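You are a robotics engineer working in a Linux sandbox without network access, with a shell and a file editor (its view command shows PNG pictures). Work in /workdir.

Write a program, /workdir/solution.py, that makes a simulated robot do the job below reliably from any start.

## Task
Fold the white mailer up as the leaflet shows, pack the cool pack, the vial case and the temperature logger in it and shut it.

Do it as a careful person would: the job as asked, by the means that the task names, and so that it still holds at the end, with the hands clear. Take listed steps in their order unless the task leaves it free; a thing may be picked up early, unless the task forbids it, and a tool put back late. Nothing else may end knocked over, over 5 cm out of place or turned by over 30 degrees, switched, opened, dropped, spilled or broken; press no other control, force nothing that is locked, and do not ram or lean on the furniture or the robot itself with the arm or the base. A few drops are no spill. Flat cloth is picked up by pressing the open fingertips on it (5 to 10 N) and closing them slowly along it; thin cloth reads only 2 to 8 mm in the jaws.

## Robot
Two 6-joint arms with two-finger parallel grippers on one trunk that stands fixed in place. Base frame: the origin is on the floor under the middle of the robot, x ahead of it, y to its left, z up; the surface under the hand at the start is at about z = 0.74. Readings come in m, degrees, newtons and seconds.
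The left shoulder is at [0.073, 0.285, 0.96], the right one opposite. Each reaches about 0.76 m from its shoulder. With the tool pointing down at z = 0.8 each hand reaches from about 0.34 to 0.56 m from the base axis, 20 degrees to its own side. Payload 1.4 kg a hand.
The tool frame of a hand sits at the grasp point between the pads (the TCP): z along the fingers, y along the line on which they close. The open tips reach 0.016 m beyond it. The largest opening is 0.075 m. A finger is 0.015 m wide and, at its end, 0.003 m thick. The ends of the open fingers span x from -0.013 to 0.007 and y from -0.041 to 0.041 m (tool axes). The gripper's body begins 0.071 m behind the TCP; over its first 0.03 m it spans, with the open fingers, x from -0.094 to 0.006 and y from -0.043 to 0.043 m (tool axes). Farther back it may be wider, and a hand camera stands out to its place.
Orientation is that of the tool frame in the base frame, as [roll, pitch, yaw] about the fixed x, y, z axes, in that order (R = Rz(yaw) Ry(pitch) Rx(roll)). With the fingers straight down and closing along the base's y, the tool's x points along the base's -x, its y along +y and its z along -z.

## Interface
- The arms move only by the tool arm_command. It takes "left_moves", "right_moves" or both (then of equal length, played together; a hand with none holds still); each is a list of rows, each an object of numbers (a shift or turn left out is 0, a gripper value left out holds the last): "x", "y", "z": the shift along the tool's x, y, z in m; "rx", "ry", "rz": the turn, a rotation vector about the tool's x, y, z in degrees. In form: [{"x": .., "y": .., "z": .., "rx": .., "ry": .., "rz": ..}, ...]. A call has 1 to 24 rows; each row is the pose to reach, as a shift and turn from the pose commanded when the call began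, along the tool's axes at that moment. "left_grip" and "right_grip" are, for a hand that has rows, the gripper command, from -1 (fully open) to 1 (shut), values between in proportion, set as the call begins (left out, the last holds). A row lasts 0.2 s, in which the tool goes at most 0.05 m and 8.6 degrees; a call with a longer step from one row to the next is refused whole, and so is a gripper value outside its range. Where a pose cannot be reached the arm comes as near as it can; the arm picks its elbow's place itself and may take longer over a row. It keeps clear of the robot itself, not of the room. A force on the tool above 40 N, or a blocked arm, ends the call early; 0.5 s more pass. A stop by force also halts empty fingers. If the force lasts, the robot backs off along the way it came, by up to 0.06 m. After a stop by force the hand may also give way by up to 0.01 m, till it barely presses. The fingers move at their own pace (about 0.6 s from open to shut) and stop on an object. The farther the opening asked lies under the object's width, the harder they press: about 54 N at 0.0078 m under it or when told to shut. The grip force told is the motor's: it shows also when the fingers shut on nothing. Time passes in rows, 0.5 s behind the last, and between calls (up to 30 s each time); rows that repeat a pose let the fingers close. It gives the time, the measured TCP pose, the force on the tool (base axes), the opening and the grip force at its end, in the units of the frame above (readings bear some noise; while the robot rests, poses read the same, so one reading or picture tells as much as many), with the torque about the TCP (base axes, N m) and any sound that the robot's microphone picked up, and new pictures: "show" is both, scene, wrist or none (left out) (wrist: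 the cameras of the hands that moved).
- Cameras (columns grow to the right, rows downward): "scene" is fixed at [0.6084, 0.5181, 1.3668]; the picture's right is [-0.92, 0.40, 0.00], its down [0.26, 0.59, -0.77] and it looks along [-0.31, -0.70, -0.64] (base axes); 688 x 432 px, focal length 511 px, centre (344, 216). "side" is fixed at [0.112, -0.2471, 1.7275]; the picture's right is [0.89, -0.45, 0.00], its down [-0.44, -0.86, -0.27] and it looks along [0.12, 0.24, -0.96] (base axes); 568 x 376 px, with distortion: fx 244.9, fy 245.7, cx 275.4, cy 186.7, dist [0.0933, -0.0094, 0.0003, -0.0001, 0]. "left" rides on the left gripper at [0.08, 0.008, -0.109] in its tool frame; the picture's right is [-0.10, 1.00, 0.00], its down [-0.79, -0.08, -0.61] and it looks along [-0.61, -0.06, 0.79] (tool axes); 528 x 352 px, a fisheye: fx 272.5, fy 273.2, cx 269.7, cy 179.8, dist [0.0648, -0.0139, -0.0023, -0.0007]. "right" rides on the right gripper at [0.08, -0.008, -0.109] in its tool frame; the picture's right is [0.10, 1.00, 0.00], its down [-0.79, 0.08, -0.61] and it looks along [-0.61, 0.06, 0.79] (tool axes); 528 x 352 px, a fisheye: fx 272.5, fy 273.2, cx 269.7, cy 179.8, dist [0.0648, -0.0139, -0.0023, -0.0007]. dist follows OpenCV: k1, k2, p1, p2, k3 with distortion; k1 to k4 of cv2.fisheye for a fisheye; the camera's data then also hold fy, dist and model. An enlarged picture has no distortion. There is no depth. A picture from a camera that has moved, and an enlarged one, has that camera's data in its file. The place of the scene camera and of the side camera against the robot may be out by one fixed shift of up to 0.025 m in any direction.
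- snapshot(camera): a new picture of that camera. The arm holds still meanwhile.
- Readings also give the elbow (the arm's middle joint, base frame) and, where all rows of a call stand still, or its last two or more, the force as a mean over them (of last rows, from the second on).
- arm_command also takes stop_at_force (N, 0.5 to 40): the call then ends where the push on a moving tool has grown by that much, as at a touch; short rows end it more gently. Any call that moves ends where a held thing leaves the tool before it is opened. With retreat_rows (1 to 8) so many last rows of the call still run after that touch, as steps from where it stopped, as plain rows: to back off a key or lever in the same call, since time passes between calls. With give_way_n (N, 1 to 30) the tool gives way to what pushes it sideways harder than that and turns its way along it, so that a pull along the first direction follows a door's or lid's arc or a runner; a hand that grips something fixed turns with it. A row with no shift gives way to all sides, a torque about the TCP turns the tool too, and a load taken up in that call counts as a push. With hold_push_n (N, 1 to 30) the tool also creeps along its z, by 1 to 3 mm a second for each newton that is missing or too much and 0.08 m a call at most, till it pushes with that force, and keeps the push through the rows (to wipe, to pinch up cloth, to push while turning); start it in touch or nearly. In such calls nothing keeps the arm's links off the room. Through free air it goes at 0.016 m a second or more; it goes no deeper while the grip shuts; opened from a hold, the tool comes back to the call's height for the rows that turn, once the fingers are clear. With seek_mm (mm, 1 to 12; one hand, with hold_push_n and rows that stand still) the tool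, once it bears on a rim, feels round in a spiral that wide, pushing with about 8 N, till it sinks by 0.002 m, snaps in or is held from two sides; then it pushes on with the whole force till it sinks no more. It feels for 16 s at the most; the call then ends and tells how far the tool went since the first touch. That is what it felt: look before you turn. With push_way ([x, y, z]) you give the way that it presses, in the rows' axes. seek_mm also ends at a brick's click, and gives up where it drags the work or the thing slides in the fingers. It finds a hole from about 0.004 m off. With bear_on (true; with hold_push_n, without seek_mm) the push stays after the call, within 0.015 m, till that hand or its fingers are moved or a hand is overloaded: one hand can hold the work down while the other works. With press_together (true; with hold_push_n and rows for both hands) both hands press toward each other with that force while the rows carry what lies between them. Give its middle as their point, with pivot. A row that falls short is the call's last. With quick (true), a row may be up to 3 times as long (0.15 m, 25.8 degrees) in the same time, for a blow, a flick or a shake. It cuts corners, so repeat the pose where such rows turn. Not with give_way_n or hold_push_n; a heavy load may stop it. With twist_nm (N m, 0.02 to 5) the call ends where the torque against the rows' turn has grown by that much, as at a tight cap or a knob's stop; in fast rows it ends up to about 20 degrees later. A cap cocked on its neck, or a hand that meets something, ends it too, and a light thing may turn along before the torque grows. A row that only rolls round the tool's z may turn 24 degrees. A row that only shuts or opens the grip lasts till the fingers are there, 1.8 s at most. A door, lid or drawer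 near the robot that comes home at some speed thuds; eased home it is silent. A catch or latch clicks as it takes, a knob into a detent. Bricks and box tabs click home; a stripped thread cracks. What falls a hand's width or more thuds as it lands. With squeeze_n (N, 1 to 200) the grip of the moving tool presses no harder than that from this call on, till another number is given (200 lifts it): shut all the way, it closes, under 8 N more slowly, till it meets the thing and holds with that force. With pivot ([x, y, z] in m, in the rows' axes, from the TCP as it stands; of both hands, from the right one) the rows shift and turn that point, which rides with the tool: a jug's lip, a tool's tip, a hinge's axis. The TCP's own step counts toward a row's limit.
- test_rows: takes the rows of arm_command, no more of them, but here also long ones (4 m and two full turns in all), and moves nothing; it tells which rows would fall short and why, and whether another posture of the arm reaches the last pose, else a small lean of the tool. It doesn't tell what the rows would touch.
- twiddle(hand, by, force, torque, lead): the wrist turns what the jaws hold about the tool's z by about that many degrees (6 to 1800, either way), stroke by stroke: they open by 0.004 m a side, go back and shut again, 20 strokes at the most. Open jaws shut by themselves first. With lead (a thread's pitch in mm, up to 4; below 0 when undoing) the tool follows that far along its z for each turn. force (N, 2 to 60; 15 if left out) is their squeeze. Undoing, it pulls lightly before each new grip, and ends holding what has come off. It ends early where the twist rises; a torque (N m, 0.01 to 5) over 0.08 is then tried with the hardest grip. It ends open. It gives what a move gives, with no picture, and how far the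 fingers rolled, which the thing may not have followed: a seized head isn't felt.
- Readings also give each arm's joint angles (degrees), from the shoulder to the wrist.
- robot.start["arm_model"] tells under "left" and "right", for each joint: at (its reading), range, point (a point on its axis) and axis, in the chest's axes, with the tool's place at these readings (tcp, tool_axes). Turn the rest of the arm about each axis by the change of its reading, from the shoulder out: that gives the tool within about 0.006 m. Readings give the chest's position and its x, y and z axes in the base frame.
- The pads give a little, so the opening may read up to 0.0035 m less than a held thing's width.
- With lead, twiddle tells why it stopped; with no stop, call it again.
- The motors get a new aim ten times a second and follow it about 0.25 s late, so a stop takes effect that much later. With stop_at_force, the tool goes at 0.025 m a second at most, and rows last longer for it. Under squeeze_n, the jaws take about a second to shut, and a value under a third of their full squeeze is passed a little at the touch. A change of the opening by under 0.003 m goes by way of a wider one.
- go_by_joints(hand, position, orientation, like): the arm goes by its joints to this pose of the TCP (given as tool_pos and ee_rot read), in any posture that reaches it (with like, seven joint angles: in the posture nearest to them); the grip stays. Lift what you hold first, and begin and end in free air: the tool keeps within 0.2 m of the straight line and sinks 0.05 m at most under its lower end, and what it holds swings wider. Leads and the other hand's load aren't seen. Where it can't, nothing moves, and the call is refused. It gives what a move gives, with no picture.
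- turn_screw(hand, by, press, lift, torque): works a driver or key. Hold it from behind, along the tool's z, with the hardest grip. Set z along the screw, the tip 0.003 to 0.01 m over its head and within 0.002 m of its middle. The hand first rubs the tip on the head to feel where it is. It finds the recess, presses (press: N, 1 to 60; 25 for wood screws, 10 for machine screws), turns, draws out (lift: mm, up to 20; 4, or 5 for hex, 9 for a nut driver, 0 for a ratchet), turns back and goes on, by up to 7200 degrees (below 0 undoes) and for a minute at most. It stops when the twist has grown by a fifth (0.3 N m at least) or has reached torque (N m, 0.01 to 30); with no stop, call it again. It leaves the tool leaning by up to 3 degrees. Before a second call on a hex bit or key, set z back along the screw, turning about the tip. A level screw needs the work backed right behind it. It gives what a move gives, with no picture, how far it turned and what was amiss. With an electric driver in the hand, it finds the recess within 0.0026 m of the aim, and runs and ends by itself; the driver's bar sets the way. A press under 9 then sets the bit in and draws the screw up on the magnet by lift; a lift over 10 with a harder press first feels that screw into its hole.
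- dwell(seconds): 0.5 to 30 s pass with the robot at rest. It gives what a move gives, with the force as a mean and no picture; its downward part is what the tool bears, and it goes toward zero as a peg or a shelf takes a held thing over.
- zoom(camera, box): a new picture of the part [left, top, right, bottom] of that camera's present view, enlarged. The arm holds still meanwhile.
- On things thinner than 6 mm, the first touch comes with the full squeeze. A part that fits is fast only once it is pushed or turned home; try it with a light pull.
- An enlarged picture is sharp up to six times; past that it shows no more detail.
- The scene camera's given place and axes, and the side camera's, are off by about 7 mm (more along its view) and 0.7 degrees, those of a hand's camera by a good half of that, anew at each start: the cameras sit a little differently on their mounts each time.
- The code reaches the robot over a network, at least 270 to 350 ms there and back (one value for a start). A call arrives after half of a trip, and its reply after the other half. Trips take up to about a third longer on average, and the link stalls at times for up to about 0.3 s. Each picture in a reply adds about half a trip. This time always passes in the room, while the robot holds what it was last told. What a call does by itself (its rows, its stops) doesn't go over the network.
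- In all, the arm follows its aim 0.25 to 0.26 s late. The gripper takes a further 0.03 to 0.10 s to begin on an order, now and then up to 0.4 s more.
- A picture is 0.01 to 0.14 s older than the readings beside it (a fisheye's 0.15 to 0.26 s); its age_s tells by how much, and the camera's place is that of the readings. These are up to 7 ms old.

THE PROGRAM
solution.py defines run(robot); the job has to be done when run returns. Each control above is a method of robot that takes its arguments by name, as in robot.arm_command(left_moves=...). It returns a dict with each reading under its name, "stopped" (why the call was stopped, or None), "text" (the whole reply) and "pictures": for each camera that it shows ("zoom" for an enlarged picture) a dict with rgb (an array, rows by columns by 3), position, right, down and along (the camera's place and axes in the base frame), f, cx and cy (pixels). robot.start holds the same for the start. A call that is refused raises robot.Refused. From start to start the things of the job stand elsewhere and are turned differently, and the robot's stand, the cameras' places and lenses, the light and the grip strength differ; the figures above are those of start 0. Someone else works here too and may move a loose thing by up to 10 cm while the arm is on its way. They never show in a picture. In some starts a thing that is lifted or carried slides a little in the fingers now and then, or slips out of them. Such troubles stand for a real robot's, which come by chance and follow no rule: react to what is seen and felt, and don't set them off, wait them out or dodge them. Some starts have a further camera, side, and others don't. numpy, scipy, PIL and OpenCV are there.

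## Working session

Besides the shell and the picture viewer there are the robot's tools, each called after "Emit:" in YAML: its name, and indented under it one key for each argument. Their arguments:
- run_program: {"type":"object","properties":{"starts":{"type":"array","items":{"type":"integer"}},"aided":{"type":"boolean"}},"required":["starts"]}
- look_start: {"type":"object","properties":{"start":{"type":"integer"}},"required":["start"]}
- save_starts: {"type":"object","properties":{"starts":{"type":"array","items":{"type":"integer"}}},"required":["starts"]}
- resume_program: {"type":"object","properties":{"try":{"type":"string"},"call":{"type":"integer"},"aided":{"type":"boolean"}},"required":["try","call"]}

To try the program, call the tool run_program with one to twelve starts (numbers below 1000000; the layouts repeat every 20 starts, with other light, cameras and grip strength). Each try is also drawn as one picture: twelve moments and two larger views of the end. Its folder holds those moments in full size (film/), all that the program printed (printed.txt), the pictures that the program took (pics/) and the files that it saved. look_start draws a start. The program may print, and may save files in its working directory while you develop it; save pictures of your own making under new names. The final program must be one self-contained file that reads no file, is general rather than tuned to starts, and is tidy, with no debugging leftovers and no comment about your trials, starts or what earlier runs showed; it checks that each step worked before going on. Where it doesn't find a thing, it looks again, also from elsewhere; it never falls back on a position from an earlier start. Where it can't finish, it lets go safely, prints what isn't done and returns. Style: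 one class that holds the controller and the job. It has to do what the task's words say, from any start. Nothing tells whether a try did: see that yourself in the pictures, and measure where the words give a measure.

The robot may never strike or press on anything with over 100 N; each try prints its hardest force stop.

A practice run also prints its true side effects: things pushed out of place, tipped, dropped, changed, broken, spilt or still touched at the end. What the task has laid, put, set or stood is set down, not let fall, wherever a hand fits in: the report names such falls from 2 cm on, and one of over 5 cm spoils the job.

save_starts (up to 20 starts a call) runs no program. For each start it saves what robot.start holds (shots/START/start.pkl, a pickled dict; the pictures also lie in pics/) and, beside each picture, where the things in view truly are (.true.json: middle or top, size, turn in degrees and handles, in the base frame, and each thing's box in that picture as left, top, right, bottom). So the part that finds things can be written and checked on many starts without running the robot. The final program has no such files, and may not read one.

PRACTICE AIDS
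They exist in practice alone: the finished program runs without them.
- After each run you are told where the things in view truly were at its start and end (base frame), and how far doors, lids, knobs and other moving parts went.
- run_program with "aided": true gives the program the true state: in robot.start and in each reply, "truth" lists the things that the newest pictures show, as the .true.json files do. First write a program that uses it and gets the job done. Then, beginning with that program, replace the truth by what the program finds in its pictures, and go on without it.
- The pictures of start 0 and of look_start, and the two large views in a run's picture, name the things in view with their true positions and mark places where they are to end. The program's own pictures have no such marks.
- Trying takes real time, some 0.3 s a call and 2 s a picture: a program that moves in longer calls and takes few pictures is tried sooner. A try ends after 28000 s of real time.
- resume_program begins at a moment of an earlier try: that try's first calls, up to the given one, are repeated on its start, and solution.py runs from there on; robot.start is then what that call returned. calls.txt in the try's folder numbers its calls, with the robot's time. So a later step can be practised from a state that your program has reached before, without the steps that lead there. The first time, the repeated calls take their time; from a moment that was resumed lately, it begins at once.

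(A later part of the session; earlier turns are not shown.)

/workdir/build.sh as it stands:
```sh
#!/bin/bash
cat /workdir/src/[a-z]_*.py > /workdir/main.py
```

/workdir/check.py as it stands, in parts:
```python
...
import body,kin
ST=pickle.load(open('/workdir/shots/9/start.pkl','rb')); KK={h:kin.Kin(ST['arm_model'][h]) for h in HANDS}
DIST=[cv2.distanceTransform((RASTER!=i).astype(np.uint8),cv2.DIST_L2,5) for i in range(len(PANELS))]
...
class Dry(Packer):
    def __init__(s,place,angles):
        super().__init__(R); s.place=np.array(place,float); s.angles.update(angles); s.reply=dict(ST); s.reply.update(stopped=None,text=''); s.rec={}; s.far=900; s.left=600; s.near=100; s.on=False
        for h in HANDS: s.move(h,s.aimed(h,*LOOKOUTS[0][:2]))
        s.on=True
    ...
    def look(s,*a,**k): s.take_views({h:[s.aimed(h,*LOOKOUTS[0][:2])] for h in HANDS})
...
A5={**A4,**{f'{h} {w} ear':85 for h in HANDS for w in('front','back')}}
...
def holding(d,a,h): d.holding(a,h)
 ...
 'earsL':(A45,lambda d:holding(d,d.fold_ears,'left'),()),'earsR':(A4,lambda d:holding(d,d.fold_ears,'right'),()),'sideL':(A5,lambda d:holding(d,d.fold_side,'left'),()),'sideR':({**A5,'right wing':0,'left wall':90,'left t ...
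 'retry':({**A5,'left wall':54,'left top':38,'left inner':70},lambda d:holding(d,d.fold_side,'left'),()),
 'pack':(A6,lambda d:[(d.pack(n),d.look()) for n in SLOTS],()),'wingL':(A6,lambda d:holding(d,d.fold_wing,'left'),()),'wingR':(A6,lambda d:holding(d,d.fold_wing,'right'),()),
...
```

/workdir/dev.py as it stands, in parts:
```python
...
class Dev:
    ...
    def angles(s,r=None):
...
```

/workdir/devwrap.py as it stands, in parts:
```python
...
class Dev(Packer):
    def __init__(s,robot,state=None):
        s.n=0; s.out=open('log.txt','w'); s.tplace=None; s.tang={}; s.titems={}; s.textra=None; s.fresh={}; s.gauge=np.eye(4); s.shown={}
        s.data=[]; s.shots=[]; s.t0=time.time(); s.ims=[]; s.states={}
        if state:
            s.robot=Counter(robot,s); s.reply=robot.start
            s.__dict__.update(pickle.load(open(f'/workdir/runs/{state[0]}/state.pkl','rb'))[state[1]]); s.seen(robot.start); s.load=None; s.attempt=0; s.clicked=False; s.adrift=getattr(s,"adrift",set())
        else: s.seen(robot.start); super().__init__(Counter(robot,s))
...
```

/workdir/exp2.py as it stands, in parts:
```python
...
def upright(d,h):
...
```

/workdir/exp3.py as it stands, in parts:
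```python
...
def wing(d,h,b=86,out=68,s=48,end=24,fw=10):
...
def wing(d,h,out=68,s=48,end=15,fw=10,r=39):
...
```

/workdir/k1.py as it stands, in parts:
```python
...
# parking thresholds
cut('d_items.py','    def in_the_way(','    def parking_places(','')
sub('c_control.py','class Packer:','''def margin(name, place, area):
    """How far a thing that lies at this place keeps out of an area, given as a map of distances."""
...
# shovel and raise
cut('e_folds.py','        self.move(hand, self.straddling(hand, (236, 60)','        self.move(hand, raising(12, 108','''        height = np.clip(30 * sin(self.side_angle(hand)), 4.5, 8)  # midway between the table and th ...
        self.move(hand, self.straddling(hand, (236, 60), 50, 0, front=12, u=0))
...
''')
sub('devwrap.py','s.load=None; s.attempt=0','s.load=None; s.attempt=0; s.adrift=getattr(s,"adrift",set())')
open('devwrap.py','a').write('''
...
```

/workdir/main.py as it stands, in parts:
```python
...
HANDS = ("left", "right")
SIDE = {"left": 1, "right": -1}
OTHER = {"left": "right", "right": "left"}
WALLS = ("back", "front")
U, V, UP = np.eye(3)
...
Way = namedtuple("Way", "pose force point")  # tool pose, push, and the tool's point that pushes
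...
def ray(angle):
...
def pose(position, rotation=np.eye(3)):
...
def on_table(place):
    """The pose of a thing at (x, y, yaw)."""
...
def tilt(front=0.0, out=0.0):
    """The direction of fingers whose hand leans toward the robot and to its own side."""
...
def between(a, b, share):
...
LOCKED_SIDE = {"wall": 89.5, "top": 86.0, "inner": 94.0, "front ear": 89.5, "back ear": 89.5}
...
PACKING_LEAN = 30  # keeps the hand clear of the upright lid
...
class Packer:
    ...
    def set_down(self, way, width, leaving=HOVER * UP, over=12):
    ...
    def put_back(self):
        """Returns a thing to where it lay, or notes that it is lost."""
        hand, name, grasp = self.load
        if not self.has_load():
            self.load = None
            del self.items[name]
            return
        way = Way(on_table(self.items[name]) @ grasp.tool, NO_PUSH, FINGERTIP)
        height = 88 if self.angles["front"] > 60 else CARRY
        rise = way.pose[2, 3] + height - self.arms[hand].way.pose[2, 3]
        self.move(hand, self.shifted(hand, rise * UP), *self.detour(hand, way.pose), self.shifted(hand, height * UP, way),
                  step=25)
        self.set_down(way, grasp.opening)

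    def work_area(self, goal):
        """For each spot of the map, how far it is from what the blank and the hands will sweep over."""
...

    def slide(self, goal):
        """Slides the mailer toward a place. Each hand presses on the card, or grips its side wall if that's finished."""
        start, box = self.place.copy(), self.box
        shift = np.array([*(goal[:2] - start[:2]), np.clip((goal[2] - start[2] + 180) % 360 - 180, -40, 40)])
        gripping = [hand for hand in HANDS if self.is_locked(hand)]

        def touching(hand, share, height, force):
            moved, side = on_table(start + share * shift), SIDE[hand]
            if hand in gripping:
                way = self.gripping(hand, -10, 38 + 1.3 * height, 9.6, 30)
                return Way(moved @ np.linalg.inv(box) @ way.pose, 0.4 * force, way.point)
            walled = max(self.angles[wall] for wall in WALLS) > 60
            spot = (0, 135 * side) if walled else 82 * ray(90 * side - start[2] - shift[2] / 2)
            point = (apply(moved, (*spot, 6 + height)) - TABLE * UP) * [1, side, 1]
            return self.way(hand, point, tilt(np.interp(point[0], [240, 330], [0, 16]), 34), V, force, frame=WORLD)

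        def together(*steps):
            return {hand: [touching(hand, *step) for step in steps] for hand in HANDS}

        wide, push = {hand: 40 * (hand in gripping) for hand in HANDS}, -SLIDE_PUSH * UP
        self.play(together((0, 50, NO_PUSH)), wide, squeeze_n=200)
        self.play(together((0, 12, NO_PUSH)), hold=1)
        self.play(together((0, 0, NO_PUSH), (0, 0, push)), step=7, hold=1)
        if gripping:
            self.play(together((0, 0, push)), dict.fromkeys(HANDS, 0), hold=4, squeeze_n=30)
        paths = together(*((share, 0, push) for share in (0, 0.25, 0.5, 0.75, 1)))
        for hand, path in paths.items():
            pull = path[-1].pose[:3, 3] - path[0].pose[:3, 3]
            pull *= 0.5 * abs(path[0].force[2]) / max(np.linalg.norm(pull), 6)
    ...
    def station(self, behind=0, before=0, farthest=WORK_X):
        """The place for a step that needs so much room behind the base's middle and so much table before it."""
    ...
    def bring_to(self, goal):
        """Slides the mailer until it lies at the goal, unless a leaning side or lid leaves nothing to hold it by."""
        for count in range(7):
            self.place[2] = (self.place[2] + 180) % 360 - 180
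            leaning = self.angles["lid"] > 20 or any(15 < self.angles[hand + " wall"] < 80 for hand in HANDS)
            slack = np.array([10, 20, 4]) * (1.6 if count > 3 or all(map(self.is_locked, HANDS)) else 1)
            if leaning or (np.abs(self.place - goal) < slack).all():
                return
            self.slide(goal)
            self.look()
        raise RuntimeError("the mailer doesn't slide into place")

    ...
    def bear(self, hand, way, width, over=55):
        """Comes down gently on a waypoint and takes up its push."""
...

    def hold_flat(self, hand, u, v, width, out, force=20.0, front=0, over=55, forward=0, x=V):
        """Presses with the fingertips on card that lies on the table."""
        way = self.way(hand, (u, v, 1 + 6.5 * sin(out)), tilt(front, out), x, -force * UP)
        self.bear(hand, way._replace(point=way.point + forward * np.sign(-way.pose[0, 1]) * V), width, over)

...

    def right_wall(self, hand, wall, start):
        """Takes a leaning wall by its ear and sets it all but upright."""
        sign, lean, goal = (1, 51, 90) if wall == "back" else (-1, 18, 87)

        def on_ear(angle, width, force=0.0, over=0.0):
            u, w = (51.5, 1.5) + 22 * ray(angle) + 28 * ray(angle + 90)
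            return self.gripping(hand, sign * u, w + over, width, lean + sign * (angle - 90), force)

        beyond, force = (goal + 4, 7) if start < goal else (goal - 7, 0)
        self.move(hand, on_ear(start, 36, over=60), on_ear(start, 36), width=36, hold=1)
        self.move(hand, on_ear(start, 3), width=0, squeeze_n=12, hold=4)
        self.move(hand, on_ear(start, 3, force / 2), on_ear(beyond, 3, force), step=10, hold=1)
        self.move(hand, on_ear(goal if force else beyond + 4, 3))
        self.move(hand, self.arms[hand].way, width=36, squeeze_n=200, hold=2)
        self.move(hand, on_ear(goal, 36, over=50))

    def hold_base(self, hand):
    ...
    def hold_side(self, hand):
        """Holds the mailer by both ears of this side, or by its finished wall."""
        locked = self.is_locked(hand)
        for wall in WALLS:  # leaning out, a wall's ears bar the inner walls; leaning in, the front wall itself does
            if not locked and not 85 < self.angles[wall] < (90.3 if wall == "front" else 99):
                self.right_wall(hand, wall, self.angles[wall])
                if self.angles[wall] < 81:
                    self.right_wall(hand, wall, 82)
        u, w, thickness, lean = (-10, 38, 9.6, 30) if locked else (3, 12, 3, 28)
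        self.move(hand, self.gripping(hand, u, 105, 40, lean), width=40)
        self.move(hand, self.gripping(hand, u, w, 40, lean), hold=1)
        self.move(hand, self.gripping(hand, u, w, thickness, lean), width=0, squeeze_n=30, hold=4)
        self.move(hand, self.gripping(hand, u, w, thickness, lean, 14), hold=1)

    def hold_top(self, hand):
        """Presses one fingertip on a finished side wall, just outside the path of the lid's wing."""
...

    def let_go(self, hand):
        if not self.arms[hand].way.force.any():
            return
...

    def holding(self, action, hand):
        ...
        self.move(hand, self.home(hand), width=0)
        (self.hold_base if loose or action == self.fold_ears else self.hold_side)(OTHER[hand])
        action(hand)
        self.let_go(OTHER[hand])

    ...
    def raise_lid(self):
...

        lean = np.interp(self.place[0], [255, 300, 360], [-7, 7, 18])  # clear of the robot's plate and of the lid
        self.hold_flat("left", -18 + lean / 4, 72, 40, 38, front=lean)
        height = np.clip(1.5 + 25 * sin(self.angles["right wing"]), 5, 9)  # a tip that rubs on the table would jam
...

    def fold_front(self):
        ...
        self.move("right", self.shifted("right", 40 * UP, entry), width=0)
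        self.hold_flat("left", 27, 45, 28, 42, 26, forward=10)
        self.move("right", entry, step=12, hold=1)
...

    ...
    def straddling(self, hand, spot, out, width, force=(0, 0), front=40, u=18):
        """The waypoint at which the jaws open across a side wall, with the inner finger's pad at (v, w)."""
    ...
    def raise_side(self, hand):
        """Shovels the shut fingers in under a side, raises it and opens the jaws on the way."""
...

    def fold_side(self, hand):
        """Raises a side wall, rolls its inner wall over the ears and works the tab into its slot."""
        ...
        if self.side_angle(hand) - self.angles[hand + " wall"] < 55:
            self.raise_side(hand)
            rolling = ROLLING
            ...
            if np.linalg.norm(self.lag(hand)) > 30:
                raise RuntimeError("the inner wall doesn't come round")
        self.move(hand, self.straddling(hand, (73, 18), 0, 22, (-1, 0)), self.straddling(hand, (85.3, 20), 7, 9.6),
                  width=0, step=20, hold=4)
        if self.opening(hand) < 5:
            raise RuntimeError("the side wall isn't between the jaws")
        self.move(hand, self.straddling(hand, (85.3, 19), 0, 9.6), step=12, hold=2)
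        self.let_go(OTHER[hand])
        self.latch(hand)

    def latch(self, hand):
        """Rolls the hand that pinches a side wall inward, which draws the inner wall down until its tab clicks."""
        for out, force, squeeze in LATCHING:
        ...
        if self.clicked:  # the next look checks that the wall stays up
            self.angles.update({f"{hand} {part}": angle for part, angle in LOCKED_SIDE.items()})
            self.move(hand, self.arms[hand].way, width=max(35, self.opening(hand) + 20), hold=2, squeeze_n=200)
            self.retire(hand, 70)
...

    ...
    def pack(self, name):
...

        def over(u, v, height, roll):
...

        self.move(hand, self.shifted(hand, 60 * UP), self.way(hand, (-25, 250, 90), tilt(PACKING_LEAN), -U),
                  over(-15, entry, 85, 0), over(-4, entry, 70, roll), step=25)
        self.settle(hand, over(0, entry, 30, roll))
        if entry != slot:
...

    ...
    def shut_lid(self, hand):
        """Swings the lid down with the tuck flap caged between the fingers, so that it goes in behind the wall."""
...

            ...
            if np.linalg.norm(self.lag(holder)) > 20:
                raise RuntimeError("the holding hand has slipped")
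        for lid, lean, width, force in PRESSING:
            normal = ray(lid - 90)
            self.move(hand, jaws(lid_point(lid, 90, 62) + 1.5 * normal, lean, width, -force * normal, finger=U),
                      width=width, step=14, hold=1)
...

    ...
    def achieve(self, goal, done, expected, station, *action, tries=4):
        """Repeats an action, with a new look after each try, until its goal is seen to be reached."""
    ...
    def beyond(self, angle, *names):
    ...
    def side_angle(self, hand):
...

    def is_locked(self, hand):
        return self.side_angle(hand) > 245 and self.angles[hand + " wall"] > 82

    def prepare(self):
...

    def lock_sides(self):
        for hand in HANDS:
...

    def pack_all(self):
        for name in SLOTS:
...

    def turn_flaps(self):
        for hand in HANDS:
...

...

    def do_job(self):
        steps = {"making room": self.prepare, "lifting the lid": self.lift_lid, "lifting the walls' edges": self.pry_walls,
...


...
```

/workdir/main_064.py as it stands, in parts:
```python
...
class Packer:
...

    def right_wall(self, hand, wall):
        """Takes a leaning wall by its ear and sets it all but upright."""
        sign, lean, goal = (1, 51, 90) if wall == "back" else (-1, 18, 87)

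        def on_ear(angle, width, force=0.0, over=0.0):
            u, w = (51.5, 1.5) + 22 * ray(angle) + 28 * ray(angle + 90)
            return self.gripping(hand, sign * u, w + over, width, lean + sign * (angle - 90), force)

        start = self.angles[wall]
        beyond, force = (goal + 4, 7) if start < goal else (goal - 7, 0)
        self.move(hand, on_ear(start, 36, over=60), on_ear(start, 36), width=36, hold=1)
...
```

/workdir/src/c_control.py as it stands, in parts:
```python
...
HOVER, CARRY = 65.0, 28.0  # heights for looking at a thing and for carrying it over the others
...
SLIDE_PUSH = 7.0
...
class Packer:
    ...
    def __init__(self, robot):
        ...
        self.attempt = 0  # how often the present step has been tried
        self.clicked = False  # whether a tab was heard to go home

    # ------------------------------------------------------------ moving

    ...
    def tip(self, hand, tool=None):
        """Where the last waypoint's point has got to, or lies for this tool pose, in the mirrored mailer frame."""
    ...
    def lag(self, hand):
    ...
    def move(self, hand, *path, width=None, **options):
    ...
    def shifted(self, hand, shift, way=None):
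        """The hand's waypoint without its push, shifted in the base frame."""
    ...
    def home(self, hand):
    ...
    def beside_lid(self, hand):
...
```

```bash
cd /workdir && cp -r src src_065 && cat > /tmp/e1.py <<'EOF'
import sys; sys.path.insert(0,'/workdir'); from ed import *
f='e_folds.py'
sub(f,'self.hold_flat("left", -18 + lean / 4, 72, 40, 38, front=lean)','self.hold_flat("left", -18 + lean / 4, 72, 40, 38, 14, front=lean)')
sub(f,'self.hold_flat("left", 27, 45, 28, 42, 26, forward=10)','self.hold_flat("left", 27, 45, 28, 42, 25, forward=10)')
sub(f,'out, force=20.0, front=0','out, force, front=0')
cut(f,'    def right_wall(','        beyond, force = (goal','''    def right_wall(self, hand, wall):
        """Takes a leaning wall by its ear and sets it all but upright."""
        sign, height, lean, goal = (1, 32, 48, 90) if wall == "back" else (-1, 22, 18, 87)
        start = self.angles[wall]

        def on_ear(angle, width, force=0.0, over=0.0):
            u, w = (51.5, 1.5) + height * ray(angle) + 28 * ray(angle + 90)
            return self.gripping(hand, sign * u, w + over, width, lean + sign * (angle - 90), force)

''')
cut(f,'        locked = self.is_locked(hand)\n        for wall in WALLS:','        self.move(hand, self.gripping(hand, u, 105, 40, lean)','''        u, w, thickness, lean = (-10, 38, 9.6, 30) if self.stands(hand) else (3, 12, 3, 28)
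''')
cut(f,'    def hold_top(','    def let_go(','''    def on_wall(self, hand, force=(0, 0)):
        """The waypoint at which one fingertip bears on a finished side wall, just outside the path of the lid's wing."""
        return self.straddling(hand, (90, 62), 45, 24, force, front=0, u=-20)

    def hold_top(self, hand):
        self.move(hand, self.straddling(hand, (130, 110), 45, 24, front=0, u=-20), width=24)
        self.bear(hand, self.on_wall(hand, (-1.5, -20)), 24, 18)

''')
sub(f,'''        (self.hold_base if loose or action == self.fold_ears else self.hold_side)(OTHER[hand])
''','''        if loose or action == self.fold_ears:
            self.hold_base(OTHER[hand])
        elif self.angles["tuck"] > 20:
            self.hold_top(OTHER[hand])
        else:
            self.hold_side(OTHER[hand])
''')
cut(f,'    def fold_side(self, hand):','            self.raise_side(hand)','''    def roll_side(self, hand):
        """Raises a side wall and rolls its inner wall over the ears, ending with the jaws astride both."""
        if self.side_angle(hand) - self.angles[hand + " wall"] < 55:
''')
sub(f,'''                raise RuntimeError("the inner wall doesn't come round")
''','''                raise RuntimeError("the inner wall doesn't come round")

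    def fold_side(self, hand):
        """Rolls a side over, pinches it and works its tab into the slot."""
        self.clicked = False
        if self.stands(hand):
            self.move(hand, self.straddling(hand, (70, 100), 0, 40), self.straddling(hand, (70, 20), 0, 40), width=40,
                      squeeze_n=25)
        else:
            self.roll_side(hand)
''')
sub(f,'''            self.angles.update({f"{hand} {part}": angle for part, angle in LOCKED_SIDE.items()})
''','''            self.latched.add(hand)
            self.angles.update({f"{hand} {part}": angle for part, angle in LOCKED_SIDE.items()})
''')
sub(f,'''        self.move(hand, self.shifted(hand, 60 * UP), self.way(hand, (-25, 250, 90), tilt(PACKING_LEAN), -U),
                  over(-15, entry, 85, 0), over(-4, entry, 70, roll), step=25)
''','''        beside = self.way(hand, (-25, 250, 90), tilt(PACKING_LEAN), -U)
        self.move(hand, self.shifted(hand, 35 * UP, between(self.arms[hand].way, beside, 0.3)), beside,
                  over(-15, entry, 85, 0), over(-4, entry, 70, roll), step=25)
''')
sub(f,'''                raise RuntimeError("the holding hand has slipped")
''','''                raise RuntimeError("the holding hand has slipped")
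            if np.linalg.norm(self.lag(hand)) > 24:
                raise RuntimeError("the lid catches on something")
''')
f='d_items.py'
cut(f,'        height = 88 if self.angles["front"] > 60 else CARRY','        self.set_down(way, grasp.opening)\n\n    def work_area','''        u, v, w = np.abs(self.tip(hand))
        over_box = self.angles["front"] > 60 and u < 100 and v < 200
        path = [self.shifted(hand, max(0, 88 - w) * UP), self.beside_lid(hand)] if over_box else []
        self.move(hand, *path, self.shifted(hand, CARRY * UP, way), step=25)
''')
cut(f,'    def slide(self, goal):','            walled = max(','''    def slide(self, goal):
        """Slides the mailer toward a place. Each hand presses on the card, or grips its side wall if that's finished."""
        start, box = self.place.copy(), self.box
        shift = np.array([*(goal[:2] - start[:2]), np.clip((goal[2] - start[2] + 180) % 360 - 180, -40, 40)])
        standing = list(filter(self.stands, HANDS))
        gripping = [] if self.has_wing() else standing  # jaws astride the wall would bend a wing back

        def touching(hand, share, height, force):
            moved, side = on_table(start + share * shift), SIDE[hand]
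            if hand in standing:
                way = self.gripping(hand, -10, 38, 9.6, 30) if gripping else self.on_wall(hand)
                rise, share = (1.3, 0.4) if gripping else (0.7, 1)
                return Way(pose(rise * height * UP) @ moved @ np.linalg.inv(box) @ way.pose, share * force, way.point)
''')
sub(f,'''        wide, push = {hand: 40 * (hand in gripping) for hand in HANDS}, -SLIDE_PUSH * UP
''','''        wide, push = {hand: (40 if gripping else 24) * (hand in standing) for hand in HANDS}, -SLIDE_PUSH * UP
''')
sub(f,'''            slack = np.array([10, 20, 4]) * (1.6 if count > 3 or all(map(self.is_locked, HANDS)) else 1)
''','''            slack = (25, 35, 7) if self.has_wing() else (16, 32, 6) if count > 3 else (10, 20, 4)
''')
f='c_control.py'
sub(f,'''        self.clicked = False  # whether a tab was heard to go home
''','''        self.clicked = False  # whether a tab was heard to go home
        self.latched = set()  # the sides whose tabs have gone home
''')
f='f_job.py'
sub(f,'''    def is_locked(self, hand):
        return self.side_angle(hand) > 245 and self.angles[hand + " wall"] > 82
''','''    def stands(self, hand):
        return self.side_angle(hand) > 245 and self.angles[hand + " wall"] > 82

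    def is_locked(self, hand):
        return hand in self.latched and self.stands(hand)

    def has_wing(self):
        return max(self.angles[hand + " wing"] for hand in HANDS) > 55
''')
cut(f,'    def lock_sides(self):','    def pack_all(','''    def lock_side(self, hand):
        """Sets the front and back walls upright first, since they or their ears would else bar the inner wall."""
        for _ in range(0 if self.is_locked(OTHER[hand]) else 3):
            leaning = [wall for wall, most in (("front", 90.3), ("back", 99)) if not 84 < self.angles[wall] < most]
            if not leaning:
                break
            self.move(hand, self.home(hand))
            for wall in leaning:
                self.right_wall(OTHER[hand], wall)
            self.look(dict.fromkeys(leaning, 87))
        self.latched.discard(hand)
        self.holding(self.fold_side, hand)

    def lock_sides(self):
        for hand in HANDS:
            expected = dict.fromkeys([f"{hand} wall", f"{hand} top", f"{hand} inner", *WALLS], 88)
            self.achieve(f"a locked {hand} side", lambda: self.is_locked(hand), expected, self.station(),
                         self.lock_side, hand, tries=5)

''')
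cut(f,'    def turn_flaps(self):','    def do_job(','''    def turn_wings(self):
        for hand in HANDS:
            self.achieve(f"a folded {hand} wing", self.beyond(82, hand + " wing"), {hand + " wing": 88}, self.station(),
                         self.holding, self.fold_wing, hand)

    def turn_flaps(self):
        self.turn_wings()
        self.achieve("a folded tuck flap", self.beyond(42, "tuck"), {"tuck": 50, "lid": self.angles["lid"]},
                     self.station(), self.holding, self.fold_tuck, "right")

    def shut(self):
        def attempt():
            if self.angles["lid"] < 20:  # a flap may have been knocked back since it was folded
                self.turn_flaps()
            self.shut_lid("right")

        self.achieve("a shut lid", lambda: self.angles["back"] + self.angles["lid"] > 170, {"lid": 90, "tuck": 88},
                     self.station(), attempt)

''')
sub('devwrap.py','''s.adrift=getattr(s,"adrift",set())''','''s.adrift=getattr(s,"adrift",set()); s.latched=getattr(s,"latched",set(filter(s.stands,HANDS)))''')
sub('check.py','''s.near=100; s.on=False''','''s.near=100; s.on=False; s.latched=set(filter(s.stands,HANDS))''')
sub('check.py',''' 'retry':''',''' 'right':({**A5,'front':80,'back':80},lambda d:[d.right_wall('right',w) for w in ('front','back')],()),'right2':({**A5,'front':95,'back':100},lambda d:[d.right_wall('right',w) for w in ('front','back')],()),'again':({**A5,'left wall':88,'left top':88,'left inner':88},lambda d:holding(d,d.fold_side,'left'),()),
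 'rewingL':(A8,lambda d:holding(d,d.fold_wing,'left'),()),'rewingR':(A8,lambda d:holding(d,d.fold_wing,'right'),()),'slide4':(A8,lambda d:d.slide(d.place*[0,0,0]+[395,0,0]),()),
 'retry':''')
EOF
python3 /tmp/e1.py && ./build.sh && python3 check.py right,right2,again,rewingL,rewingR,slide3,slide4,pack,lid "[(395,0,0),(405,-60,4),(385,20,-4)]"; grep -n "is_locked" main.py
```

```text
right joint 31 elbow 104 plat 29 arms 40 behind -23 left -155 table 29 card 26
right2 joint 26 elbow 103 plat 37 arms 41 behind -20 left -155 table 9 card -19
       card -19 right_wall:1422 r tuck 53 (385, 20, -4)
again joint 27 elbow 87 plat 33 arms 52 behind -26 left -276 table 48 card 3
       card 3 let_go:1452 r right wing 0 (405, -60, 4)
rewingL joint 19 elbow 86 plat 67 arms 53 behind -102 left -368 table 55 card 26
rewingR joint 7 elbow 69 plat 82 arms 53 behind -102 left -281 table 55 card 26
slide3 joint 46 elbow 103 plat 45 arms 44 behind 4 left -155 table 94 card 24
slide4 joint 43 elbow 101 plat 84 arms 53 behind -50 left -298 table 86 card -12
       card -12 slide:1375 r right wing 4 (405, -60, 4)
pack joint 29 elbow 81 plat 47 arms 53 behind -46 left -467 table 62 card 19
       left -467 pack:1717  (405, -60, 4)
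lid joint -0 elbow 29 plat 106 arms 53 behind -252 left -243 table 41 card 35
       joint -0 raise_lid:1560 rJ4 (405, -60, 4)
       elbow 29 raise_lid:1554 r (405, -60, 4)
       behind -252 raise_lid:1555 r (405, -60, 4)
1074:                for hand, wall in itertools.product(filter(self.is_locked, HANDS), WALLS):
1085:        return all(map(self.is_locked, HANDS)) and any(
1093:        fixed = {f"{hand} {part}" for hand in filter(self.is_locked, HANDS) for part in LOCKED_SIDE if part != "wall"}
1823:    def is_locked(self, hand):
1868:        for _ in range(0 if self.is_locked(OTHER[hand]) else 3):
1882:            self.achieve(f"a locked {hand} side", lambda: self.is_locked(hand), expected, self.station(),
```

```bash
cd /workdir && cat > /tmp/e2.py <<'EOF'
import sys; sys.path.insert(0,'/workdir'); from ed import *
f='f_job.py'
sub(f,'''        for _ in range(0 if self.is_locked(OTHER[hand]) else 3):
''','''        if self.stands(hand) and self.attempt > 2:  # still up after all that rocking, its tab has gone home unheard
            self.latched.add(hand)
            return
        for _ in range(0 if self.is_locked(OTHER[hand]) else 3):
''')
sub('devwrap.py','''set(filter(s.stands,HANDS)))''','''set(filter(s.stands,HANDS)) if state!=('065_start38',299) else set())''')
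EOF
python3 /tmp/e2.py && ./build.sh; ls runs | tail -15; cat solution.py; grep -n "^== \|  look" runs/065_start50/log.txt | tail -32 | cut -c1-220; grep -n "^== \|  look" runs/065_start38/log.txt | sed -n 25,44p | cut -c1-220
```

```text
064_start36
064_start38
064_start8
065_start1
065_start21
065_start38
065_start42
065_start44
065_start46
065_start49
065_start50
065_start51
065_start52
065_start57
065_start8
import sys; sys.path.insert(0,'/workdir')
from devwrap import *
def run(robot): run_all(robot)
647:== 547 look t=1361.0 real=2097
656:  look [422.8  -3.3  -0.7] err [-0.1  0.8  0.3] sh 0.58 2s F=83 B=83/91? lid=14 tuck=75 Lfe=90 Lbe=90 Lw=85 Lo=89 Lt=86/83 Li=94 Rfe=90 Rbe=90 Rw=85 Ro=89 Rt=86/81 Ri=94/98 amiss ['Lfe', 'Lbe', 'Lo', 'Rfe', 'Rbe']
657:== 555 look t=1380.7 real=2134
666:  look [419.   -7.2  -0.8] err [0.1 0.6 0.3] sh 0.58 2s F=83 B=83/91? lid=14 tuck=74 Lfe=90 Lbe=90 Lw=85 Lo=89 Lt=86/82 Li=94/97 Rfe=90 Rbe=90 Rw=85 Ro=89 Rt=86/80 Ri=94/99 amiss ['B', 'Lfe', 'Lbe', 'Lo', 'Rbe']
667:== 563 look t=1400.0 real=2167
676:  look [418.8  -5.9  -0.7] err [0.2 0.6 0. ] sh 0.58 2s F=83 B=83/91? lid=13 tuck=74 Lfe=90 Lbe=90 Lw=85 Lo=89 Lt=86/82 Li=94/97 Rfe=90 Rbe=90 Rw=85 Ro=89 Rt=86/80 Ri=94/99 amiss ['B', 'Lfe', 'Lbe', 'Lo', 'Li', 'Rfe'
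677:== 571 look t=1419.4 real=2200
686:  look [422.7  -2.1  -0.8] err [0.8 1.1 0.3] sh 0.58 2s F=82 B=82/91? lid=13 tuck=74 Lfe=90 Lbe=90 Lw=85 Lo=89 Lt=86/82 Li=94/98 Rfe=90 Rbe=90 Rw=85 Ro=89 Rt=86/79 Ri=94/100 amiss ['base', 'Lfe', 'Lbe', 'Lo', 'Rfe', 
687:== 579 look t=1438.6 real=2227
696:  look [418.1  -5.5  -0.1] err [0.9 0.3 0. ] sh 0.57 3s F=82 B=82/91? lid=13 tuck=75 Lfe=90 Lbe=90 Lw=85 Lo=90 Lt=86/81 Li=94/98 Rfe=90 Rbe=90 Rw=85 Ro=90 Rt=86/79 Ri=94/100 amiss ['base', 'Lfe', 'Lbe', 'Lo', 'Rbe']
697:== 587 look t=1457.5 real=2275
706:  look [418.9  -0.4  -0.3] err [ 0.7  0.4 -0.1] sh 0.57 2s F=82 B=82/91? lid=13 tuck=74 Lfe=90 Lbe=90 Lw=85 Lo=90 Lt=86/80 Li=94/99 Rfe=90 Rbe=90 Rw=85 Ro=90 Rt=86/78 Ri=94/101 amiss ['base', 'Lfe', 'Lbe', 'Lo', 'Rfe
707:== 595 look t=1476.9 real=2322
712:  look [418.6  -0.5  -0.2] err [ 0.4  0.3 -0.1] sh 0.55 23s F=82 B=82/91? lid=13 tuck=75 Lfe=90 Lbe=90 Lw=85 Lo=89 Lt=86/80 Li=94/99 Rfe=90 Rbe=90 Rw=85 Ro=89 Rt=86/78 Ri=94/101 amiss ['lid', 'Lfe', 'Lbe', 'Lo', 'Rfe
713:== 598 look t=1486.7 real=2368
722:  look [419.4  -4.7  -0.3] err [0.6 0.9 0.1] sh 0.57 2s F=82 B=82/91? lid=13 tuck=75 Lfe=90 Lbe=90 Lw=85 Lo=89 Lt=86/80 Li=94/100 Rfe=90 Rbe=90 Rw=85 Ro=89 Rt=86/78 Ri=94/102 amiss ['base', 'Lfe', 'Lbe', 'Lo', 'Rfe',
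723:== 606 look t=1527.6 real=2433
732:  look [421.8   1.6   0.3] err [0.9 1.1 0.1] sh 0.59 2s F=82 B=82/91? lid=14 tuck=75 Lfe=90 Lbe=90 Lw=85 Lo=90 Lt=86/79 Li=94/100 Rfe=90 Rbe=90 Rw=85 Ro=89 Rt=86/78 Ri=94/102 amiss ['Lfe', 'Lbe', 'Lo', 'Rfe', 'Rbe']
733:== 614 look t=1546.6 real=2470
742:  look [420.    4.5   0.4] err [1.1 0.6 0.3] sh 0.59 2s F=82 B=81/91? lid=14 tuck=74 Lfe=90 Lbe=90 Lw=85 Lo=89 Lt=86/78 Li=94/101 Rfe=90 Rbe=90 Rw=85 Ro=89 Rt=86/78 Ri=94/102 amiss ['base', 'Lfe', 'Lbe', 'Lo', 'Rfe',
743:== 622 look t=1565.7 real=2507
752:  look [419.8   1.    0.8] err [0.6 0.9 0.3] sh 0.58 2s F=82 B=81/91? lid=14 tuck=74 Lfe=90 Lbe=90 Lw=85 Lo=89 Lt=86/78 Li=94/101 Rfe=90 Rbe=90 Rw=85 Ro=90 Rt=86/77 Ri=94/102 amiss ['base', 'Lfe', 'Lbe', 'Lo', 'Li', 
753:== 630 look t=1584.9 real=2534
762:  look [420.4   0.4   0.9] err [0.9 0.6 0.4] sh 0.57 2s F=82 B=81/91? lid=13 tuck=75 Lfe=90 Lbe=90 Lw=85 Lo=89 Lt=86/77 Li=94/102 Rfe=90 Rbe=90 Rw=85 Ro=89 Rt=86/77 Ri=94/102 amiss ['Lfe', 'Lbe', 'Lo', 'Rfe', 'Rbe']
763:== 638 look t=1603.9 real=2561
772:  look [422.2  -4.1   0.7] err [0.6 0.7 0.2] sh 0.57 2s F=82 B=81/91? lid=13 tuck=75 Lfe=90 Lbe=90 Lw=85 Lo=89 Lt=86/76 Li=94/103 Rfe=90 Rbe=90 Rw=85 Ro=89 Rt=86/77 Ri=94/102 amiss ['B', 'Lfe', 'Lbe', 'Lo', 'Li', 'Rf
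773:== 646 look t=1623.6 real=2586
782:  look [419.1  -3.3  -0.2] err [1.2 0.9 0.2] sh 0.59 2s F=82 B=81/91? lid=13 tuck=74 Lfe=90 Lbe=90 Lw=85 Lo=90 Lt=86/77 Li=94/102 Rfe=90 Rbe=90 Rw=85 Ro=89 Rt=86/76 Ri=94/103 amiss ['base', 'B', 'Lfe', 'Lbe', 'Lo', '
783:== 654 look t=1642.8 real=2610
788:  look [418.6  -3.6  -0.3] err [0.7 0.5 0.1] sh 0.55 22s F=82 B=81/91? lid=14 tuck=74 Lfe=90 Lbe=90 Lw=85 Lo=89 Lt=86/77 Li=94/102 Rfe=90 Rbe=90 Rw=85 Ro=89 Rt=86/76 Ri=94/103 amiss ['B', 'lid', 'Lfe', 'Lbe', 'Rfe', 
789:== 657 look t=1652.6 real=2645
806:== 657 end t=1652.6 real=2645
158:== 119 pry_walls t=331.0 real=516
159:== 119 end t=331.0 real=516
181:  look [409.4 -49.7   1.4] err [-0.5  0.3  0. ] sh 0.81 19s F=88 B=38 tuck=-3/0? Lfe=-36 Li=16 Rfe=-35 Rw=13 Ri=11 amiss ['tuck', 'Lfe']
182:== 140 look t=373.3 real=593
189:  look [399.9 -49.5   0.2] err [-0.   0.2 -0. ] sh 0.82 2s F=88 B=38 tuck=-3/0? Lfe=-36 Li=16 Rfe=-35 Rw=13 Ri=11 amiss ['tuck', 'Lfe']
190:== 146 look t=395.3 real=617
220:  look [398.5 -50.2  -0.2] err [-0.2 -0.2  0.2] sh 0.88 20s F=79 B=91 Lfe=-37 Lbe=-24 Li=16 Rfe=-35 Rbe=-24 Rw=11 Ri=11
221:== 175 look t=453.8 real=707
222:== 175 raise_walls t=453.8 real=707
223:== 175 end t=453.8 real=707
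259:  look [398.6 -50.   -0.2] err [-0.5  0.1 -0.1] sh 0.86 11s F=83 B=76 Lfe=-36 Lbe=-25 Li=16 Rfe=86 Rbe=89 Rw=13 Ri=10
260:== 210 look t=532.3 real=798
297:  look [399.3 -50.   -0.2] err [-0.8 -0.3 -0.1] sh 0.85 12s F=83 B=77 Lfe=85 Lbe=88 Li=16 Rfe=86 Rbe=88 Rw=13 Ri=10
298:== 246 look t=608.2 real=893
299:== 246 turn_ears t=608.2 real=893
300:== 246 end t=608.2 real=893
354:  look [396.8 -48.9  -0.9] err [-0.6  0.2 -0.2] sh 0.76 15s F=89 B=82 Lfe=111/89 Lbe=107/89 Lo=90 Lt=88/76 Li=98/103 Rfe=86 Rbe=88/83 Rw=14 Ri=10 amiss ['Rbe']
355:== 299 look t=718.8 real=1043
388:  look [399.8 -43.8  -0.4] err [ 0.   0.3 -0. ] sh 0.66 4s F=89 B=84 Lfe=90 Lbe=90 Lo=90 Lt=88/75 Li=98/104 Rfe=90 Rbe=90 Rw=14 Ro=89 Rt=86/79 Ri=94/100 amiss ['base', 'B', 'Rfe', 'Rbe']
389:== 331 look t=794.5 real=1133
```

Emit:
resume_program:
  try: "065_start38"
  call: 299
  aided: true

```text
start 38: the program ran to its end; ended at 888 s after 54 calls; force stops 0; side effects: none; picture: runs/066_start38/film.png
truly, at the start (base frame, m): white mailer middle [0.432, -0.085, 0.741], turned -67.0 degrees; cool pack middle [0.625, 0.25, 0.748], turned -14.0 degrees; white mailer inside top [0.436, -0.083, 0.743], turned -67.0 degrees; vial case middle [0.618, -0.338, 0.749], turned -64.0 degrees; temperature logger middle [0.452, -0.386, 0.748], turned 26.0 degrees; white mailer left front ear middle [0.315, -0.013, 0.741], turned to -0.0 degrees (shut 90.0, open 0.0); white mailer left inner wall middle [0.358, 0.088, 0.741], turned to -0.0 degrees (shut 90.0, open 0.0); white mailer left wall top middle [0.37, 0.058, 0.741], turned to -0.0 degrees (shut 90.0, open 0.0); white mailer left outer wall middle [0.383, 0.028, 0.741], turned to -0.0 degrees (shut 90.0, open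 0.0); white mailer left back ear middle [0.461, 0.05, 0.741], turned to 0.0 degrees (shut 90.0, open 0.0); white mailer front wall middle [0.358, -0.117, 0.741], turned to 0.0 degrees (shut 90.0, open 0.0); white mailer back wall middle [0.507, -0.053, 0.741], turned to -0.0 degrees (shut 90.0, open 0.0); white mailer left lid wing middle [0.539, 0.074, 0.741], turned to 0.0 degrees (shut 90.0, open 0.0); white mailer right front ear middle [0.404, -0.22, 0.741], turned to -0.0 degrees (shut 90.0, open 0.0); white mailer lid middle [0.58, -0.021, 0.741], turned to -0.0 degrees (shut 90.0, open 0.0); white mailer right outer wall middle [0.481, -0.198, 0.741], turned to -0.0 degrees (shut 90.0, open 0.0)
truly, at the end (base frame, m): white mailer middle [0.339, 0.016, 0.793], turned -83.0 degrees; cool pack middle [0.625, 0.25, 0.748], turned -14.0 degrees; white mailer inside top [0.341, 0.016, 0.789], turned -83.0 degrees; vial case middle [0.618, -0.338, 0.749], turned -64.0 degrees; temperature logger middle [0.468, -0.453, 0.748], turned -113.0 degrees; white mailer left front ear middle [0.354, 0.109, 0.824], turned to 89.4 degrees (shut 90.0, open 0.0); white mailer front wall middle [0.365, 0.019, 0.846], turned to 89.8 degrees (shut 90.0, open 0.0); white mailer left wall top middle [0.387, 0.113, 0.797], turned to 81.2 degrees (shut 90.0, open 0.0); white mailer left inner wall middle [0.36, 0.106, 0.795], turned to 98.1 degrees (shut 90.0, open 0.0); white mailer left outer wall middle [0.357, 0.113, 0.795], turned to 89.6 degrees (shut 90.0, open 0.0); white mailer right inner wall middle [0.429, -0.128, 0.798], turned to -0.0 degrees (shut 90.0, open 0.0); white mailer right wall top middle [0.403, -0.111, 0.796], turned to 0.8 degrees (shut 90.0, open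 0.0); white mailer right front ear middle [0.376, -0.071, 0.824], turned to 86.4 degrees (shut 90.0, open 0.0); white mailer left back ear middle [0.359, 0.109, 0.764], turned to 89.4 degrees (shut 90.0, open 0.0); white mailer right outer wall middle [0.375, -0.093, 0.794], turned to 49.5 degrees (shut 90.0, open 0.0); white mailer left lid wing middle [0.438, 0.132, 0.742], turned to 1.4 degrees (shut 90.0, open 0.0)
truly, parts that move: white mailer left front ear turns from 90 (shut) to 0 (open) degrees: -0 at the start, -71.2 to 160.2 on the way, 89.4 at the end; white mailer left inner wall turns from 90 (shut) to 0 (open) degrees: -0 at the start, -0.3 to 109.8 on the way, 98.1 at the end; white mailer left wall top turns from 90 (shut) to 0 (open) degrees: -0 at the start, -0 to 86.1 on the way, 81.2 at the end; white mailer left outer wall turns from 90 (shut) to 0 (open) degrees: -0 at the start, -0.2 to 90.5 on the way, 89.6 at the end; white mailer left back ear turns from 90 (shut) to 0 (open) degrees: 0 at the start, -49.7 to 156.6 on the way, 89.4 at the end; white mailer front wall turns from 90 (shut) to 0 (open) degrees: 0 at the start, 0 to 159.2 on the way, 89.8 at the end; white mailer back wall turns from 90 (shut) to 0 (open) degrees: -0 at the start, -0.1 to 154.6 on the way, 86.4 at the end; white mailer left lid wing turns from 90 (shut) to 0 (open) degrees: 0 at the start, 0 to 1.4 on the way, 1.4 at the end
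Trying again for a locked right side: the inner wall doesn't come round
```

Emit:
resume_program:
  try: "065_start50"
  call: 474
  aided: true

```text
start 50: the program ran to its end; ended at 1183 s after 35 calls; force stops 0; side effects: none; picture: runs/067_start50/film.png
truly, at the start (base frame, m): white mailer middle [0.374, -0.055, 0.741], turned -82.0 degrees; cool pack middle [0.53, 0.356, 0.748], turned 88.0 degrees; white mailer inside top [0.378, -0.055, 0.743], turned -82.0 degrees; vial case middle [0.598, -0.363, 0.749], turned 16.0 degrees; temperature logger middle [0.552, -0.227, 0.748], turned -59.0 degrees; white mailer left wall top middle [0.352, 0.099, 0.741], turned to -0.0 degrees (shut 90.0, open 0.0); white mailer left inner wall middle [0.347, 0.131, 0.741], turned to -0.0 degrees (shut 90.0, open 0.0); white mailer left outer wall middle [0.357, 0.067, 0.741], turned to -0.0 degrees (shut 90.0, open 0.0); white mailer left front ear middle [0.279, 0.045, 0.741], turned to -0.0 degrees (shut 90.0, open 0.0); white mailer right front ear middle [0.312, -0.178, 0.741], turned to -0.0 degrees (shut 90.0, open 0.0); white mailer left back ear middle [0.437, 0.068, 0.741], turned to 0.0 degrees (shut 90.0, open 0.0); white mailer front wall middle [0.294, -0.067, 0.741], turned to 0.0 degrees (shut 90.0, open 0.0); white mailer right outer wall middle [0.392, -0.177, 0.741], turned to -0.0 degrees (shut 90.0, open 0.0); white mailer right wall top middle [0.397, -0.209, 0.741], turned to -0.0 degrees (shut 90.0, open 0.0); white mailer right inner wall middle [0.401, -0.241, 0.741], turned to -0.0 degrees (shut 90.0, open 0.0); white mailer right back ear middle [0.469, -0.155, 0.741], turned to 0.0 degrees (shut 90.0, open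 0.0)
truly, at the end (base frame, m): white mailer middle [0.396, -0.005, 0.741], turned -87.0 degrees; cool pack middle [0.39, 0.038, 0.751], turned 90.0 degrees; white mailer inside top [0.4, -0.005, 0.743], turned -87.0 degrees; vial case middle [0.393, -0.009, 0.752], turned 92.0 degrees; temperature logger middle [0.397, -0.057, 0.751], turned -86.0 degrees; white mailer left wall top middle [0.392, 0.085, 0.8], turned to 94.8 degrees (shut 90.0, open 0.0); white mailer right wall top middle [0.401, -0.095, 0.801], turned to 83.6 degrees (shut 90.0, open 0.0); white mailer left lid wing middle [0.393, 0.077, 0.777], turned to 88.9 degrees (shut 90.0, open 0.0); white mailer left outer wall middle [0.391, 0.088, 0.771], turned to 89.6 degrees (shut 90.0, open 0.0); white mailer right lid wing middle [0.401, -0.087, 0.777], turned to 89.0 degrees (shut 90.0, open 0.0); white mailer right outer wall middle [0.401, -0.098, 0.771], turned to 89.6 degrees (shut 90.0, open 0.0); white mailer left front ear middle [0.362, 0.084, 0.77], turned to 89.4 degrees (shut 90.0, open 0.0); white mailer right inner wall middle [0.4, -0.091, 0.773], turned to 95.6 degrees (shut 90.0, open 0.0); white mailer left inner wall middle [0.392, 0.081, 0.771], turned to 84.5 degrees (shut 90.0, open 0.0); white mailer left back ear middle [0.42, 0.086, 0.769], turned to 89.5 degrees (shut 90.0, open 0.0); white mailer lid middle [0.396, -0.005, 0.798], turned to 91.2 degrees (shut 90.0, open 0.0)
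truly, parts that move: white mailer left wall top turns from 90 (shut) to 0 (open) degrees: -0 at the start, -0 to 95.5 on the way, 94.8 at the end; white mailer left inner wall turns from 90 (shut) to 0 (open) degrees: -0 at the start, -0 to 109.6 on the way, 84.5 at the end; white mailer left outer wall turns from 90 (shut) to 0 (open) degrees: -0 at the start, -0.2 to 90.5 on the way, 89.6 at the end; white mailer left front ear turns from 90 (shut) to 0 (open) degrees: -0 at the start, -75 to 165.6 on the way, 89.4 at the end; white mailer right front ear turns from 90 (shut) to 0 (open) degrees: -0 at the start, -75 to 160.8 on the way, 89.4 at the end; white mailer left back ear turns from 90 (shut) to 0 (open) degrees: 0 at the start, -63.8 to 160.7 on the way, 89.5 at the end; white mailer front wall turns from 90 (shut) to 0 (open) degrees: 0 at the start, 0 to 160.3 on the way, 88.5 at the end; white mailer right outer wall turns from 90 (shut) to 0 (open) degrees: -0 at the start, -0.7 to 90.5 on the way, 89.6 at the end
```

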